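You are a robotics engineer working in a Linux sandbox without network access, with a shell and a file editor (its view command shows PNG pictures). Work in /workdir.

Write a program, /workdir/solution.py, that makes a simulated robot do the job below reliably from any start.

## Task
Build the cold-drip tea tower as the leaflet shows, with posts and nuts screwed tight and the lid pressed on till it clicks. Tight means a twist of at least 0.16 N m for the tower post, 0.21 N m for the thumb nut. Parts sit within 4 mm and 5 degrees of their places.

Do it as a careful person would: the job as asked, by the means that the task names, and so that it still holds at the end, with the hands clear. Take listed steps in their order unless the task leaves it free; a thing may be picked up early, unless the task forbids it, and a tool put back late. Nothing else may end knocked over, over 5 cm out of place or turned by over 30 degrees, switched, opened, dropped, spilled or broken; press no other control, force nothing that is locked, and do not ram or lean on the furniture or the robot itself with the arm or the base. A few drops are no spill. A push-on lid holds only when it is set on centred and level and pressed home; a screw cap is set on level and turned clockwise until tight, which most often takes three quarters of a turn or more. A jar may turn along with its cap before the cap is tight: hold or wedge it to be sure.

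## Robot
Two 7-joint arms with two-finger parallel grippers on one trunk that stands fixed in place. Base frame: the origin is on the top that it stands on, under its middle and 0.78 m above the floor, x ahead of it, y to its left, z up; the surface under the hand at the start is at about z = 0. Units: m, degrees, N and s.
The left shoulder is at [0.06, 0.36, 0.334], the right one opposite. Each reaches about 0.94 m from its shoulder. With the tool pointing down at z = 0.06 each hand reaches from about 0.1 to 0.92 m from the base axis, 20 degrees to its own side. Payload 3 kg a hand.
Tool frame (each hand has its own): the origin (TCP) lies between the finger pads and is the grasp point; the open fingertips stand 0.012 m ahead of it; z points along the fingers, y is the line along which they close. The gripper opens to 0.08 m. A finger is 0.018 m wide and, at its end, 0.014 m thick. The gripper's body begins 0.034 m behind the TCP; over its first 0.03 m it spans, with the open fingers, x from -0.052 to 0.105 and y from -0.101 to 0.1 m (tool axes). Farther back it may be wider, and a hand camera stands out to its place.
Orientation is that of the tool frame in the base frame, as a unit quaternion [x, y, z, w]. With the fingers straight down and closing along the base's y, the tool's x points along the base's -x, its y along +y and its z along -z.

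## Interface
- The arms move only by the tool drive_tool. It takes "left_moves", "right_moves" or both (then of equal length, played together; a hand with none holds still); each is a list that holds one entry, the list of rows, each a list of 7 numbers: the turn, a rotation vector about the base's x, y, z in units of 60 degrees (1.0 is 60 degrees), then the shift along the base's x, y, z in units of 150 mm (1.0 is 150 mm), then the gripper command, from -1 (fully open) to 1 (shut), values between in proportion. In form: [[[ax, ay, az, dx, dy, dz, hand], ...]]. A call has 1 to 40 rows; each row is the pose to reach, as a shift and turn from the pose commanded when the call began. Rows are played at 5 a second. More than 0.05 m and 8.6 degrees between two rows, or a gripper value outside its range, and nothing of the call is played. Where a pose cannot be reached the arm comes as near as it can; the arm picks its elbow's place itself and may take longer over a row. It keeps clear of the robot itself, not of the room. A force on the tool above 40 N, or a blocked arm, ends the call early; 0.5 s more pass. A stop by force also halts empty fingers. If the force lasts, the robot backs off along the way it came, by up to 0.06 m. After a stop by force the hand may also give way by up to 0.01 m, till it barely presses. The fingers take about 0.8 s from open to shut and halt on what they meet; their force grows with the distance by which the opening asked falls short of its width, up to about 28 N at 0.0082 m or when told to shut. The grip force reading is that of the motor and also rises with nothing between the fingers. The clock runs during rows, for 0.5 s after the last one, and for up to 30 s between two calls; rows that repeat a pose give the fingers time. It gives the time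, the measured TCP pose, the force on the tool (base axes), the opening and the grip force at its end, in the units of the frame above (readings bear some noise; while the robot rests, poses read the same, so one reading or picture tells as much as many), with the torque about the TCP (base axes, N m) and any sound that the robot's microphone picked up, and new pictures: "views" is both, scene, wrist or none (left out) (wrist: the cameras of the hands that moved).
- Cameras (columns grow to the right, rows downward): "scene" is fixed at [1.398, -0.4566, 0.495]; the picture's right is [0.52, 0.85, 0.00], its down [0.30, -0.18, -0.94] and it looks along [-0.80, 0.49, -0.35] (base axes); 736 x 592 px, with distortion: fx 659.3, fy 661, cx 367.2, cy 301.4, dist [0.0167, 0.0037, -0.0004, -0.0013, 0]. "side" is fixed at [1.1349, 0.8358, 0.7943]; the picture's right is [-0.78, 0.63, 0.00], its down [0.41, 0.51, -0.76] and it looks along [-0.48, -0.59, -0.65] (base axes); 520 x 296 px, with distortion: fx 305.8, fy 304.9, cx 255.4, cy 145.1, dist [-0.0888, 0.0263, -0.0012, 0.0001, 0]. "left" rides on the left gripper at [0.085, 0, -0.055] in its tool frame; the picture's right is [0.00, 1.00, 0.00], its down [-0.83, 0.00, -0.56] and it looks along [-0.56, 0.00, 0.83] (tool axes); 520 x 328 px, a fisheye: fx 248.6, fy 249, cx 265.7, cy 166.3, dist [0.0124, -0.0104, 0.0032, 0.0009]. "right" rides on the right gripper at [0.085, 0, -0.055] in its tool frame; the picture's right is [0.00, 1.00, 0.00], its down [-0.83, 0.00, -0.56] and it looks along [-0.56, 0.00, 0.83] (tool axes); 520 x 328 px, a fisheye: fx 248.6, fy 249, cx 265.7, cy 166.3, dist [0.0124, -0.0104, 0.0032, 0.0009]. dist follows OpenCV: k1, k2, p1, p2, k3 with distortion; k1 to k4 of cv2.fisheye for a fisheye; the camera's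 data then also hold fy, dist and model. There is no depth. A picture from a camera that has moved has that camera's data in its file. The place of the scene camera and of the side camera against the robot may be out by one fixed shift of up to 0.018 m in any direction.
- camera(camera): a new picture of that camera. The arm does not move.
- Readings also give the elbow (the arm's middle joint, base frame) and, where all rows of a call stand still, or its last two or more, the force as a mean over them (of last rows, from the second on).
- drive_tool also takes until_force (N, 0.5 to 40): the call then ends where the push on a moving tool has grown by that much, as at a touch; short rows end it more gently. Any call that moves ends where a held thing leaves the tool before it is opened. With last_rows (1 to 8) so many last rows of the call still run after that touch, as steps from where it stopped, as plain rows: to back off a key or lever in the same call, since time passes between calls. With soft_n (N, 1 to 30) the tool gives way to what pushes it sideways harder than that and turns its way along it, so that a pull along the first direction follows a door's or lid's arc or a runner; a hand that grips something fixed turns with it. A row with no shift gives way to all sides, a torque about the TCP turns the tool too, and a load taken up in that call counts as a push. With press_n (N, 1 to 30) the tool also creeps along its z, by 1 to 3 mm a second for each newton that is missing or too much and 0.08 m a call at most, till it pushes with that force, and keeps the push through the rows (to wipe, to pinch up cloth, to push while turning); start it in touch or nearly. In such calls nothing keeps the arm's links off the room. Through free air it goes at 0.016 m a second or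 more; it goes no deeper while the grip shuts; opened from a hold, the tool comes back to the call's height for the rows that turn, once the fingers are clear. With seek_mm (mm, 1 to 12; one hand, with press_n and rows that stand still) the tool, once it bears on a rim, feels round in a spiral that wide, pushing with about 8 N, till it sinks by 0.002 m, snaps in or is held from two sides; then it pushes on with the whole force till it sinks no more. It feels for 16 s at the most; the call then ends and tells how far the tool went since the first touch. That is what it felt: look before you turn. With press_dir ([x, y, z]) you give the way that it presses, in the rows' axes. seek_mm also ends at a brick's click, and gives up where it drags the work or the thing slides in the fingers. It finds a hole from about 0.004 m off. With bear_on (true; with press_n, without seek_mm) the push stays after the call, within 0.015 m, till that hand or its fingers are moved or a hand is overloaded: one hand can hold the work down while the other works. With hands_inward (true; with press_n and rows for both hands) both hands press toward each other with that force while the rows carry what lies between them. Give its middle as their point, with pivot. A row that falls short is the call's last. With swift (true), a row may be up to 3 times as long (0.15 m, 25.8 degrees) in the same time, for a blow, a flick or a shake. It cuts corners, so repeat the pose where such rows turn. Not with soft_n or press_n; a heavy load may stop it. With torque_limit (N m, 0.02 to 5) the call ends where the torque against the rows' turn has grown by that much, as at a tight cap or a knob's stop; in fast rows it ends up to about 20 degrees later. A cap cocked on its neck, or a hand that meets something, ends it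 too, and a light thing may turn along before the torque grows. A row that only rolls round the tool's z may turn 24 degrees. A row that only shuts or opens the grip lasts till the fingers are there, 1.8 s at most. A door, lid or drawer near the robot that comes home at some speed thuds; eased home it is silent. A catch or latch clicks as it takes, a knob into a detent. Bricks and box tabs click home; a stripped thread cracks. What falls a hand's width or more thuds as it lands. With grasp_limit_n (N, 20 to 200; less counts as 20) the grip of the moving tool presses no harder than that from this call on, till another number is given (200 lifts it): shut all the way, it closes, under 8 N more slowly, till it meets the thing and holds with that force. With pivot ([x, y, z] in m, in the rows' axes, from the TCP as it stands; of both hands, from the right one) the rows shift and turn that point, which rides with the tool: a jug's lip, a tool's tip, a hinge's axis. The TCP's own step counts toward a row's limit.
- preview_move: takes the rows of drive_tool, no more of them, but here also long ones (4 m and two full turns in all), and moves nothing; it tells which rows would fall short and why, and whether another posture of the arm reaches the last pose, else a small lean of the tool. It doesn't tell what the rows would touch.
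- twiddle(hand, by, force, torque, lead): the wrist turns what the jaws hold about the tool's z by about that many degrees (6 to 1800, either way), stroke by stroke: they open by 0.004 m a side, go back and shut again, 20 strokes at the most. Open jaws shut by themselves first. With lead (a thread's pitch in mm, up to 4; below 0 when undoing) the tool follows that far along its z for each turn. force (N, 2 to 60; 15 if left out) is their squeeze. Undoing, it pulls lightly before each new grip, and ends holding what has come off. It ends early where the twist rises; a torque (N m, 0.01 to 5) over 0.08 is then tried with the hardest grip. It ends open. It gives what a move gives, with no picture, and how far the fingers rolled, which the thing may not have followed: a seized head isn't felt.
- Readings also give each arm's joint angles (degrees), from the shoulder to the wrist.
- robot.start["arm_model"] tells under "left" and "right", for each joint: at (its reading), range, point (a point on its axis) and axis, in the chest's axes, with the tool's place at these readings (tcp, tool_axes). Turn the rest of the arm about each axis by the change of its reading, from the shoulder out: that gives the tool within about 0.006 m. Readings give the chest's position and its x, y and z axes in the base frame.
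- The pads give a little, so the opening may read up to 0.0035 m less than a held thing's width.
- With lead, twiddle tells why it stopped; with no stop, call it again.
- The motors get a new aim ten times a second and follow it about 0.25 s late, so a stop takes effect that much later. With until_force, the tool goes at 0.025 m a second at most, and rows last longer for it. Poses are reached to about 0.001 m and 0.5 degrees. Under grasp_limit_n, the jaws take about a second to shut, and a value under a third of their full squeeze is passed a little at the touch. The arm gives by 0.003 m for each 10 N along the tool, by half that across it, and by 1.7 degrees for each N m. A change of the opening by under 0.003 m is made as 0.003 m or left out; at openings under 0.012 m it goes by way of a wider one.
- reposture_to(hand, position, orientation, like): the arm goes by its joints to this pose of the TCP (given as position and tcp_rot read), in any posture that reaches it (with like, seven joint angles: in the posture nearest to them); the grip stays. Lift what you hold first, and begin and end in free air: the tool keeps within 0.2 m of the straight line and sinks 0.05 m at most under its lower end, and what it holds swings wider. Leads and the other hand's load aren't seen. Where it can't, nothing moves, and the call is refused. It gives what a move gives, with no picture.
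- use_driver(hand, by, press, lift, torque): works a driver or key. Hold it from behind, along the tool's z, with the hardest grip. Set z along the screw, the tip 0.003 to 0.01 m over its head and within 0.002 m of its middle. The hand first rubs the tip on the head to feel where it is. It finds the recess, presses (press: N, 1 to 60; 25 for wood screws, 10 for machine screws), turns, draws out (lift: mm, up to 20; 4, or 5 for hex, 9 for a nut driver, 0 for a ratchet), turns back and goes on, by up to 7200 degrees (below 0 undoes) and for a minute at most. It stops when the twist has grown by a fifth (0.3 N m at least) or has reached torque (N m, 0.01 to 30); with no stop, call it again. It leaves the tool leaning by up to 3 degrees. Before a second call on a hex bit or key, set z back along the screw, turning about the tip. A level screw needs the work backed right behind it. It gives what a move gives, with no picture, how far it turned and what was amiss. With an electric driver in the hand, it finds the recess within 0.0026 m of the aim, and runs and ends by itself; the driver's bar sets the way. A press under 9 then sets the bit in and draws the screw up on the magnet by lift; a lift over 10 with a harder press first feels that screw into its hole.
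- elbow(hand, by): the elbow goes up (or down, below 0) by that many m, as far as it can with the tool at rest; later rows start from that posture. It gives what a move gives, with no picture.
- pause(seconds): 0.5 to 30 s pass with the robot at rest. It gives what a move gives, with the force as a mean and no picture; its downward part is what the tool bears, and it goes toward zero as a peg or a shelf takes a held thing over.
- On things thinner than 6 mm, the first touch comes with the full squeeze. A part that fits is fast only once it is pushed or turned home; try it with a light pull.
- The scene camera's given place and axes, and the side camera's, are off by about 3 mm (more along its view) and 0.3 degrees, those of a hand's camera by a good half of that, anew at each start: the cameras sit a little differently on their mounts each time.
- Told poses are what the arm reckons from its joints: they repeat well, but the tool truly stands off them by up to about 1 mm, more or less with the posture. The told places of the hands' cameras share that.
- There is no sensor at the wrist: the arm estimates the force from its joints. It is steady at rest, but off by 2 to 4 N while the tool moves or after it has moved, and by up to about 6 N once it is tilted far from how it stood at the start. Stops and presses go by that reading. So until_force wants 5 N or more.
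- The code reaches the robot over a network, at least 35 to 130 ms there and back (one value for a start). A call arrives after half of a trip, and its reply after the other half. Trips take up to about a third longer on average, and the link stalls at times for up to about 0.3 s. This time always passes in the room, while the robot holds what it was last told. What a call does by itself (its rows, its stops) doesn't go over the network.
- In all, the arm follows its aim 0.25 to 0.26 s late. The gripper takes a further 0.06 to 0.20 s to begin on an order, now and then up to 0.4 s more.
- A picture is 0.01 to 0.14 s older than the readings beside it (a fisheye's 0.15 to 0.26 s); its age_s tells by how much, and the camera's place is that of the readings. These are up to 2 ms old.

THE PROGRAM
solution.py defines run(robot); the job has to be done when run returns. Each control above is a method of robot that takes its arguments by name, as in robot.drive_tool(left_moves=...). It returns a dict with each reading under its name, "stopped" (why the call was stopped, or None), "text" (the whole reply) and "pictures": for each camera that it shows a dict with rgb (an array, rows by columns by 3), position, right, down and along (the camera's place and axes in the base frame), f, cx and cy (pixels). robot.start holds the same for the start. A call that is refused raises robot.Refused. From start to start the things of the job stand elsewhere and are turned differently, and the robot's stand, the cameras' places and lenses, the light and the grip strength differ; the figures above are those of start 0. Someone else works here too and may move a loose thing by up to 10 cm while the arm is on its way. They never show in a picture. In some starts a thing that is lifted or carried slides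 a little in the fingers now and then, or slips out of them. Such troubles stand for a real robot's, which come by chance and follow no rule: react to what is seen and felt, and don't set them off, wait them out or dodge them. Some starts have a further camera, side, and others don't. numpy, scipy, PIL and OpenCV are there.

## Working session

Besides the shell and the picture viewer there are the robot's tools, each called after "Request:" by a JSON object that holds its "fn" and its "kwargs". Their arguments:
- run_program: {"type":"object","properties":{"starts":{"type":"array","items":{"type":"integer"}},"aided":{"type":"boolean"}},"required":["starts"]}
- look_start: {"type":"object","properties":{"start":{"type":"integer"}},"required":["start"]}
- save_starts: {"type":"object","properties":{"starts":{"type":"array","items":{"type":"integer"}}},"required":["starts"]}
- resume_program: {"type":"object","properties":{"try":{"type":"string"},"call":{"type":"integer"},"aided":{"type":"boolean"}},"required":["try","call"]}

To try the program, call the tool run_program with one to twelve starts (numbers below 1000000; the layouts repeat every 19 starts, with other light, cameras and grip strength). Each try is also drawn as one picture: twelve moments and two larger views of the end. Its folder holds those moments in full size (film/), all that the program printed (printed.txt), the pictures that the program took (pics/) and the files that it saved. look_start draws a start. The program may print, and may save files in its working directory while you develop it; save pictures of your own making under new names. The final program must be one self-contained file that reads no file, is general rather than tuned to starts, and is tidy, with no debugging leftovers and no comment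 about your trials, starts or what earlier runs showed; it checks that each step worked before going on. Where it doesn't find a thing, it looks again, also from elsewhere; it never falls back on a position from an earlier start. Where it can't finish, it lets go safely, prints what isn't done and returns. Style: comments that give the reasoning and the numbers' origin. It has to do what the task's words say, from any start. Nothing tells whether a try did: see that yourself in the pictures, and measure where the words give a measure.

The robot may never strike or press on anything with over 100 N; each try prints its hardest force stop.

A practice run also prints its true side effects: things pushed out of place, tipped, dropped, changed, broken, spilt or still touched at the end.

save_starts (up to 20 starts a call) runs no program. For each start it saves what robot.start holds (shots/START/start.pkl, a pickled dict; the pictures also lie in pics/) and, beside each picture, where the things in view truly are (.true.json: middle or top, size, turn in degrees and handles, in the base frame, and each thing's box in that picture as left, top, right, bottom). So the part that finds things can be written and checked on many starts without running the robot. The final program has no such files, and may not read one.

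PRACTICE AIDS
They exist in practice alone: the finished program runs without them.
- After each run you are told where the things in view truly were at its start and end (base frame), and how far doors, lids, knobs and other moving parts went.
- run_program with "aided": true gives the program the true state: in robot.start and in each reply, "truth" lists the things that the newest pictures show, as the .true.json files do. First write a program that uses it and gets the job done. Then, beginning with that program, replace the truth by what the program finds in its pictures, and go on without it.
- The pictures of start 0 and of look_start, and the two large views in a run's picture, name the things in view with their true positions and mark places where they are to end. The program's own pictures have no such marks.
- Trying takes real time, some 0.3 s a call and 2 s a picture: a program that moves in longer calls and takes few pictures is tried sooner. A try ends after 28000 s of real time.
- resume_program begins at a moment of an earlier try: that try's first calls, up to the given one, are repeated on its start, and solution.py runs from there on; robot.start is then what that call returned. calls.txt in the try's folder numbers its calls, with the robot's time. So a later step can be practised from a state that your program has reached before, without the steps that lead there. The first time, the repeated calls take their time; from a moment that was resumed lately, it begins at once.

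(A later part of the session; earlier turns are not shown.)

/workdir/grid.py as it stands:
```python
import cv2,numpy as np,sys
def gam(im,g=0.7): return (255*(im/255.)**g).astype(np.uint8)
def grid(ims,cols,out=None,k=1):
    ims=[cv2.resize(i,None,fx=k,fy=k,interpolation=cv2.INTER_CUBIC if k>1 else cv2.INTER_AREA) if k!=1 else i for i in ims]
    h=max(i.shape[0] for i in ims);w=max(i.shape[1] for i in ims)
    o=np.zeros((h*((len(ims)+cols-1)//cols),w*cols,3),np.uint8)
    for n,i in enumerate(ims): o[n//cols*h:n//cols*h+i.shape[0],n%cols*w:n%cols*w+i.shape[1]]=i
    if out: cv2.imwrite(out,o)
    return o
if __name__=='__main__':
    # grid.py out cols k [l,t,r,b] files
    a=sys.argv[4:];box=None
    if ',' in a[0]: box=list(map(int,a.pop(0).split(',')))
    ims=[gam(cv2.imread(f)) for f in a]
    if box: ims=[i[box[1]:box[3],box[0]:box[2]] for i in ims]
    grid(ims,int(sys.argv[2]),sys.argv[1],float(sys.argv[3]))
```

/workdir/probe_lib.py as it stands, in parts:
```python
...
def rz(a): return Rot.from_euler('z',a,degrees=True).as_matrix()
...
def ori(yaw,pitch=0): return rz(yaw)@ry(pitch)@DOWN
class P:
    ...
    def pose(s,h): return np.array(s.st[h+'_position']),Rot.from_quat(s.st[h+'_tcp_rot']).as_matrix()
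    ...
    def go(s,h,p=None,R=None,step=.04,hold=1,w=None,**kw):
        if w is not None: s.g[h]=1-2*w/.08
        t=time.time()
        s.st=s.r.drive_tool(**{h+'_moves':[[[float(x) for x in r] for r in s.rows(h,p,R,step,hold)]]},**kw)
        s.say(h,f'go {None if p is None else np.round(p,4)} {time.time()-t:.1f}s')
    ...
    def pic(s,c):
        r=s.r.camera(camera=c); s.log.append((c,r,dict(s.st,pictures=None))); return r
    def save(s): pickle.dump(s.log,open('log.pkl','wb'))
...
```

Request:
{"fn": "resume_program", "kwargs": {"try": "005_start15", "call": 24, "aided": true}}

```text
start 15: the program ran to its end; ended at 215 s after 49 calls; force stops 0; side effects: none; picture: runs/007_start15/film.png
truly, at the start (base frame, m): tower base middle [0.533, 0.096, 0.017], turned 100.0 degrees; pale shelf middle [0.69, 0.439, 0.014], turned -77.0 degrees; dark shelf middle [0.561, 0.45, 0.017], turned 107.0 degrees; tea carafe middle [0.618, -0.115, 0.031], turned 87.0 degrees; steel funnel middle [0.634, -0.207, 0.014], turned -101.0 degrees; leaf chamber middle [0.495, -0.179, 0.048], turned 88.0 degrees; filter stone middle [0.496, -0.422, 0.019], turned 176.0 degrees; drip spreader middle [0.636, -0.34, 0.009], turned 133.0 degrees; water tank middle [0.499, -0.089, 0.06], turned 88.0 degrees; tower post middle [0.49, -0.304, 0.115], turned 88.0 degrees; thumb nut middle [0.734, 0.266, 0.008], turned 135.0 degrees; tower post middle [0.492, -0.249, 0.115], turned 88.0 degrees; thumb nut middle [0.606, 0.273, 0.008], turned 85.0 degrees; tank lid middle [0.769, -0.173, 0.016], turned 82.0 degrees; parts block middle [0.494, -0.194, 0.017], turned 88.0 degrees; leaflet middle [0.283, -0.322, 0.133], turned 102.0 degrees
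truly, at the end (base frame, m): tower base middle [0.493, 0.124, 0.017], turned 69.0 degrees; pale shelf middle [0.69, 0.439, 0.014], turned -77.0 degrees; dark shelf middle [0.561, 0.45, 0.017], turned 107.0 degrees; tea carafe middle [0.618, -0.115, 0.031], turned 87.0 degrees; steel funnel middle [0.634, -0.207, 0.014], turned -101.0 degrees; leaf chamber middle [0.495, -0.179, 0.048], turned 88.0 degrees; filter stone middle [0.496, -0.422, 0.019], turned 176.0 degrees; drip spreader middle [0.636, -0.34, 0.009], turned 133.0 degrees; water tank middle [0.499, -0.089, 0.06], turned 88.0 degrees; tower post middle [0.49, -0.304, 0.115], turned 88.0 degrees; thumb nut middle [0.734, 0.266, 0.008], turned 135.0 degrees; tower post middle [0.522, 0.198, 0.131], turned 70.0 degrees; thumb nut middle [0.606, 0.273, 0.008], turned 85.0 degrees; tank lid middle [0.769, -0.173, 0.016], turned 82.0 degrees; shelf rest middle [0.6, 0.37, 0.006], turned 90.0 degrees; tasting bowl middle [0.38, 0.39, 0.015], turned 90.0 degrees
```

```bash
cd /workdir; cat runs/007*/log.txt | grep -v -E "^(go None|left|chest)" | cut -c1-250
```

```text
[0, 0, 0, 0, 0, 10] [0.5226, 0.1974, 0.2204] [-1.33, -0.11, -1.39] [0.0, -0.29, 0.1] 0.0226  
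[0, 0, 0, 0, 0, 0] [0.5226, 0.1974, 0.2204] [-1.36, -0.3, -1.37] [-0.02, -0.3, 0.09] 0.0131  
[0, 0, 0, 0, 0, -2] [0.5228, 0.1976, 0.2204] [-2.9, -2.36, 1.72] [-0.04, -0.22, 0.08] 0.0131  
[0, 0, 0, 0, 0, -2] [0.5228, 0.1976, 0.2204] [-3.15, -2.67, 4.83] [-0.05, -0.2, 0.07] 0.0131  
[0, 0, 0, 0, 0, -2] [0.5228, 0.1976, 0.2204] [-4.11, -3.79, 8.02] [-0.05, -0.21, 0.08] 0.0131  
[0, 0, 0, 0, 0, -2] [0.5228, 0.1977, 0.2203] [-4.72, -4.56, 10.12] [-0.06, -0.21, 0.07] 0.0131  
[0, 0, 0, 0, 0, -2] [0.523, 0.1983, 0.2199] [-5.39, -5.21, 13.02] [-0.06, -0.21, 0.09] 0.0132  
[0, 0, 0, 0, 0, -2] [0.5232, 0.1987, 0.2197] [-6.05, -5.27, 15.97] [-0.07, -0.21, 0.08] 0.0132  
[0, 0, 0, 0, 0, 0] [0.5228, 0.1976, 0.2199] [-0.43, -0.55, -1.74] [-0.01, -0.18, 0.07] 0.0252  
[0, 0, 0, 0, 0, 2] [0.5227, 0.198, 0.2172] [-4.36, -5.29, 11.28] [0.02, -0.06, 0.14] 0.0134  
[0, 0, 0, 0, 0, 2] [0.5226, 0.1979, 0.2172] [-3.17, -4.34, 7.31] [0.06, -0.08, 0.11] 0.0134  
[0, 0, 0, 0, 0, 2] [0.5226, 0.1979, 0.2172] [-2.05, -3.02, 3.98] [0.09, -0.09, 0.11] 0.0134  
[0, 0, 0, 0, 0, 2] [0.5226, 0.1979, 0.2172] [-1.12, -1.88, 1.17] [0.12, -0.12, 0.11] 0.0134  
[([0.493, 0.124, 0.017], 68.0, 0, [0.0, 0.034]), ([0.523, 0.198, 0.131], 70.0, 0, [0.02, 0.241])]
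[0, 0, 0, 0, 0, -8] [0.5226, 0.198, 0.2157] [-3.78, -5.19, 11.0] [0.08, -0.01, 0.12] 0.0134  
go [0.5225 0.1978 0.3356] 0.7s t 189.8 [0.5225, 0.198, 0.3293] F [-0.4, 0.0, -0.9] T [-0.04, -0.21, 0.13] w 0.0404 0.0 q [51, 34, -2, 70, 1, 76, 100] None
go [ 0.55 -0.3   0.35] 1.7s t 193.1 [0.5497, -0.3002, 0.3496] F [-0.9, 0.7, 1.0] T [-0.17, -0.15, 0.02] w 0.0404 0.1 q [26, -10, -18, 127, -3, 63, 59] None
go [0.568  0.3119 0.176 ] 0.9s t 195.1 [0.5682, 0.3122, 0.1761] F [-1.9, 0.2, 0.2] T [-0.01, -0.28, 0.41] w 0.08 0.1 q [-26, 25, 17, 116, 39, 78, -142] None
go [0.5373 0.236  0.1187] 1.2s t 196.5 [0.5366, 0.2358, 0.1184] F [-0.6, 0.8, -0.1] T [0.06, -0.26, 0.2] w 0.05 0.0 q [-21, 27, 21, 124, 45, 65, -144] None
go [0.522 0.198 0.09 ] 1.6s t 199.3 [0.5219, 0.198, 0.09] F [-1.6, 0.4, -1.3] T [-0.06, -0.2, 0.41] w 0.05 0.1 q [-19, 30, 23, 126, 48, 59, -146] None
[0, 0, 0, 0, 0, 0] [0.522, 0.1981, 0.0901] [-1.5, 0.27, -1.26] [-0.05, -0.2, 0.38] 0.05  
[0, 0, 0, 0, 0, 0] [0.5222, 0.1981, 0.0901] [-0.23, 0.09, -1.17] [-0.1, -0.16, 0.38] 0.0235  
[([0.493, 0.124, 0.017], 68.0, 0, [0.0, 0.034]), ([0.522, 0.198, 0.131], 70.0, 0, [0.02, 0.241])]
[0, 0, -3, 0, 0, 0] [0.5224, 0.1985, 0.0901] [-2.22, 0.08, -0.44] [-0.05, -0.25, 0.42] 0.0234  
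[([0.493, 0.124, 0.017], 68.0, 0, [0.0, 0.034]), ([0.522, 0.198, 0.131], 70.0, 0, [0.02, 0.241])]
[0, 0, -3, 0, 0, 0] [0.5227, 0.1991, 0.0899] [-1.34, 3.25, -1.12] [-0.17, -0.18, 0.42] 0.0233  
[([0.493, 0.124, 0.017], 68.0, 0, [0.0, 0.034]), ([0.522, 0.198, 0.131], 70.0, 0, [0.02, 0.241])]
[0, 0, -3, 0, 0, 0] [0.5225, 0.1987, 0.09] [-1.2, 2.23, -1.27] [-0.18, -0.24, 0.37] 0.0231  
[([0.493, 0.124, 0.017], 68.0, 0, [0.0, 0.034]), ([0.522, 0.198, 0.131], 70.0, 0, [0.02, 0.241])]
[0, 0, -3, 0, 0, 0] [0.5228, 0.199, 0.0899] [-0.32, 2.62, -1.73] [-0.08, -0.18, 0.28] 0.0228  
[([0.493, 0.124, 0.017], 68.0, 0, [0.0, 0.034]), ([0.522, 0.198, 0.131], 70.0, 0, [0.02, 0.241])]
[0, 0, -3, 0, 0, 0] [0.5232, 0.1995, 0.0899] [-0.25, 4.42, -1.34] [-0.08, -0.25, 0.29] 0.0226  
[([0.493, 0.124, 0.017], 68.0, 0, [0.0, 0.034]), ([0.522, 0.198, 0.131], 70.0, 0, [0.02, 0.241])]
[0, 0, -3, 0, 0, 0] [0.5231, 0.1994, 0.09] [0.95, 3.47, -1.52] [-0.3, -0.03, 0.41] 0.0222  
[([0.493, 0.124, 0.017], 69.0, 0, [0.0, 0.034]), ([0.522, 0.198, 0.131], 70.0, 0, [0.02, 0.241])]
[0, 0, -3, 0, 0, 0] [0.5229, 0.1992, 0.09] [0.15, 3.45, -1.51] [-0.14, -0.25, 0.68] 0.022  
[([0.493, 0.124, 0.017], 69.0, 0, [0.0, 0.034]), ([0.522, 0.198, 0.131], 70.0, 0, [0.02, 0.241])]
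[0, 0, 0, 0, 0, 0] [0.5226, 0.1983, 0.09] [0.31, 0.77, -2.17] [-0.04, -0.12, 0.29] 0.04  
[([0.493, 0.124, 0.017], 69.0, 0, [0.0, 0.034]), ([0.522, 0.198, 0.131], 70.0, 0, [0.02, 0.241])]
go [0.5527 0.274  0.1474] 1.0s t 214.5 [0.5523, 0.2741, 0.1472] F [-1.8, 0.5, -1.8] T [-0.17, -0.19, 0.32] w 0.04 0.1 q [-21, 32, 19, 108, 27, 84, -147] None
```

```bash
cd /workdir
cat probe_lib.py > solution.py; cat >> solution.py <<'E'
def run(robot):
    import sys; sys.stdout=open('log.txt','w',buffering=1)
    b=P(robot); h='right'
    def tr(): print([(t['centre'],t['yaw'],t['tilt']) for t in b.pic('scene')['truth'] if t['name'] in('tower post','tower base') and t['centre'][1]>0])
    def steps(row,n):
        for i in range(n):
            b.st=r=robot.drive_tool(**{h+'_moves':[[[*(np.array(row[:3])/60).tolist(),*(np.array(row[3:])/150).tolist(),b.g[h]]]*3]})
            print(row,r[h+'_position'],r.get(h+'_mean force'),r[h+'_torque'][2],r[h+'_grip_width'],r.get('sound',''),r['stopped'] or '')
    def lim(L,n=4,a=-1.5):
        y0=b.pose(h)[1]
        b.st=r=robot.drive_tool(**{h+'_moves':[[[0,0,a*k/60,0,0,0,b.g[h]] for k in range(1,n+1)]]},torque_limit=L)
        return round(float(Rot.from_matrix(b.pose(h)[1]@y0.T).as_rotvec(degrees=True)[2]),1),(r['stopped'] or '')[11:17]
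    p,R=b.pose(h); b.go(h,p,rz(170)@R,w=.03)
    for L in (.1,.15,.2,.25,.3):
        o=[]
        for k in range(3):
            b.go(h,w=0,hold=1); o.append(lim(L)); b.go(h,w=.025,hold=0)
        print('LIM',L,o,'open',lim(L))
    tr()
    b.go(h,w=.04); b.go(h,b.pose(h)[0]+[0,0,.12]); b.go(h,[.55,-.3,.35])
    t=[t for t in b.pic('scene')['truth'] if t['name']=='tower post' and t['centre'][1]>0][0]; p=np.array(t['centre']); p[2]=.09
    h='left'; R=ori(68-180,-55); z=R[:,2]
    b.go(h,p-.15*z,R); b.go(h,p-.05*z,R,w=.05); b.go(h,p,R,until_force=8); steps([0]*6,1); b.go(h,w=0,hold=2); steps([0]*6,1)
    for i in range(7): steps([0,0,-8,0,0,0],1); tr()
    b.g[h]=0; steps([0]*6,1); tr(); b.go(h,w=0,hold=2)
    steps([0,0,0,3,8,0],2);steps([0,0,0,-3,-8,0],3); steps([0,0,0,0,0,20],3); tr(); steps([0,0,0,0,0,-20],3); tr()
    b.g[h]=0; steps([0]*6,1)
    b.save()
E
```

```text
(no output)
```

Request:
{"fn": "resume_program", "kwargs": {"try": "005_start15", "call": 24, "aided": true}}

```text
start 15: the program ran to its end; ended at 279 s after 93 calls; force stops 0; side effects: none; picture: runs/008_start15/film.png
truly, at the start (base frame, m): tower base middle [0.533, 0.096, 0.017], turned 100.0 degrees; pale shelf middle [0.69, 0.439, 0.014], turned -77.0 degrees; dark shelf middle [0.561, 0.45, 0.017], turned 107.0 degrees; tea carafe middle [0.618, -0.115, 0.031], turned 87.0 degrees; steel funnel middle [0.634, -0.207, 0.014], turned -101.0 degrees; leaf chamber middle [0.495, -0.179, 0.048], turned 88.0 degrees; filter stone middle [0.496, -0.422, 0.019], turned 176.0 degrees; drip spreader middle [0.636, -0.34, 0.009], turned 133.0 degrees; water tank middle [0.499, -0.089, 0.06], turned 88.0 degrees; tower post middle [0.49, -0.304, 0.115],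 turned 88.0 degrees; thumb nut middle [0.734, 0.266, 0.008], turned 135.0 degrees; tower post middle [0.492, -0.249, 0.115], turned 88.0 degrees; thumb nut middle [0.606, 0.273, 0.008], turned 85.0 degrees; tank lid middle [0.769, -0.173, 0.016], turned 82.0 degrees; parts block middle [0.494, -0.194, 0.017], turned 88.0 degrees; leaflet middle [0.283, -0.322, 0.133], turned 102.0 degrees
truly, at the end (base frame, m): tower base middle [0.484, 0.122, 0.017], turned 61.0 degrees; pale shelf middle [0.69, 0.439, 0.014], turned -77.0 degrees; dark shelf middle [0.561, 0.45, 0.017], turned 107.0 degrees; tea carafe middle [0.618, -0.115, 0.031], turned 87.0 degrees; steel funnel middle [0.634, -0.207, 0.014], turned -101.0 degrees; leaf chamber middle [0.495, -0.179, 0.048], turned 88.0 degrees; filter stone middle [0.496, -0.422, 0.019], turned 176.0 degrees; drip spreader middle [0.636, -0.34, 0.009], turned 133.0 degrees; water tank middle [0.499, -0.089, 0.06], turned 88.0 degrees; tower post middle [0.49, -0.304, 0.115], turned 88.0 degrees; thumb nut middle [0.734, 0.266, 0.008], turned 135.0 degrees; tower post middle [0.523, 0.192, 0.131], turned 48.0 degrees; thumb nut middle [0.606, 0.273, 0.008], turned 85.0 degrees; tank lid middle [0.769, -0.173, 0.016], turned 82.0 degrees; shelf rest middle [0.6, 0.37, 0.006], turned 90.0 degrees; dark teapot middle [0.3, 0.18, 0.053], turned 150.0 degrees
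```

```bash
cd /workdir; cat runs/008*/log.txt | grep -v -E "^(go|left|chest)" | cut -c1-250
```

```text
LIM 0.1 [(-3.5, 'row 4 '), (-5.7, ''), (-0.1, 'row 2 ')] open (-6.3, '')
LIM 0.15 [(-5.6, ''), (-5.9, ''), (-6.0, '')] open (-6.1, '')
LIM 0.2 [(-5.6, ''), (-5.6, ''), (-6.0, '')] open (-5.9, '')
LIM 0.25 [(-5.9, ''), (-5.8, ''), (-5.5, '')] open (-5.7, '')
LIM 0.3 [(-6.1, ''), (-5.8, ''), (-5.7, '')] open (-6.1, '')
[([0.493, 0.125, 0.017], 66.0, 0), ([0.525, 0.199, 0.131], 68.0, 0)]
[0, 0, 0, 0, 0, 0] [0.5253, 0.1988, 0.0904] [-1.35, -0.3, -0.6] 0.33 0.05  
[0, 0, 0, 0, 0, 0] [0.5254, 0.1988, 0.0904] [-1.12, -0.37, -0.44] 0.3 0.0236  
[0, 0, -8, 0, 0, 0] [0.5256, 0.1996, 0.0904] [-1.56, 1.23, 0.15] 0.57 0.0234  
[([0.493, 0.126, 0.017], 66.0, 0), ([0.525, 0.199, 0.131], 66.0, 0)]
[0, 0, -8, 0, 0, 0] [0.5255, 0.1995, 0.0905] [0.0, 0.72, -0.4] 0.2 0.0229  
[([0.493, 0.126, 0.017], 66.0, 0), ([0.525, 0.199, 0.131], 66.0, 0)]
[0, 0, -8, 0, 0, 0] [0.5258, 0.1996, 0.0906] [-0.49, 2.55, -1.57] 0.37 0.022  
[([0.493, 0.126, 0.017], 66.0, 0), ([0.525, 0.199, 0.131], 66.0, 0)]
[0, 0, -8, 0, 0, 0] [0.5258, 0.1994, 0.0906] [-1.11, 0.92, 1.46] 0.48 0.022  
[([0.493, 0.126, 0.017], 66.0, 0), ([0.525, 0.199, 0.131], 60.0, 0)]
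[0, 0, -8, 0, 0, 0] [0.5254, 0.1993, 0.0906] [-1.69, 1.74, -0.95] 0.43 0.0223  
[([0.493, 0.126, 0.017], 66.0, 0), ([0.525, 0.199, 0.131], 54.0, 0)]
[0, 0, -8, 0, 0, 0] [0.5254, 0.1993, 0.0907] [-0.34, -0.34, -1.77] 0.58 0.0232  
[([0.493, 0.126, 0.017], 66.0, 0), ([0.525, 0.199, 0.131], 54.0, 0)]
[0, 0, -8, 0, 0, 0] [0.5258, 0.1993, 0.0906] [1.07, -0.2, -1.69] 0.34 0.0235  
[([0.493, 0.126, 0.017], 66.0, 0), ([0.525, 0.199, 0.131], 54.0, 0)]
[0, 0, 0, 0, 0, 0] [0.5258, 0.1992, 0.0906] [-0.42, 1.01, -2.25] 0.19 0.0405  
[([0.493, 0.126, 0.017], 66.0, 0), ([0.525, 0.199, 0.131], 54.0, 0)]
[0, 0, 0, 3, 8, 0] [0.527, 0.2035, 0.0905] [-1.73, -5.11, -2.01] 0.19 0.0235  
[0, 0, 0, 3, 8, 0] [0.5303, 0.2116, 0.0906] [-2.5, -5.96, -2.36] 0.27 0.0235  
[0, 0, 0, -3, -8, 0] [0.5298, 0.2098, 0.0906] [2.04, 7.48, -2.64] 0.37 0.0235  
[0, 0, 0, -3, -8, 0] [0.5266, 0.2018, 0.0907] [0.51, 7.44, -2.57] 0.27 0.0235  
[0, 0, 0, -3, -8, 0] [0.5237, 0.1938, 0.0905] [1.7, 7.18, -2.66] 0.31 0.0235  
[0, 0, 0, 0, 0, 20] [0.5224, 0.1913, 0.1097] [-0.75, 0.31, -12.62] 0.23 0.0241  
[0, 0, 0, 0, 0, 20] [0.5221, 0.1911, 0.1301] [-0.36, 1.66, -11.88] 0.37 0.0245  
[0, 0, 0, 0, 0, 20] [0.5223, 0.1914, 0.1504] [0.22, 0.8, -13.38] 0.3 0.0251  
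[([0.512, 0.134, 0.055], 66.0, 20), ([0.51, 0.184, 0.185], 53.0, 20)]
[0, 0, 0, 0, 0, -20] [0.5225, 0.1908, 0.1302] [-0.41, 0.4, -11.35] 0.31 0.0233  
[0, 0, 0, 0, 0, -20] [0.5241, 0.1917, 0.1111] [2.68, 2.39, -7.89] 0.42 0.0231  
[0, 0, 0, 0, 0, -20] [0.5237, 0.1921, 0.0947] [-1.51, 6.57, 4.54] 0.66 0.0233  
[([0.484, 0.122, 0.017], 60.0, 0), ([0.523, 0.192, 0.131], 48.0, 0)]
[0, 0, 0, 0, 0, 0] [0.5236, 0.1924, 0.0947] [0.1, 2.14, -2.46] 0.41 0.0403  
```

```bash
cd /workdir
ls runs/004_start11/pics/*right.png | wc -l;  python3 - <<'E'
import glob,sys
sys.path.insert(0,'/workdir')
from grid import *
f=sorted(glob.glob('/workdir/runs/004_start11/pics/*right.png'))[1:]
grid([gam(cv2.imread(f[i]))[70:,140:390] for i in (0,2,3,5,6,9,11,12,14,15,17,18,20,21,22)],5,'/workdir/v/a.png',1.5)
E
```

```text
25
```

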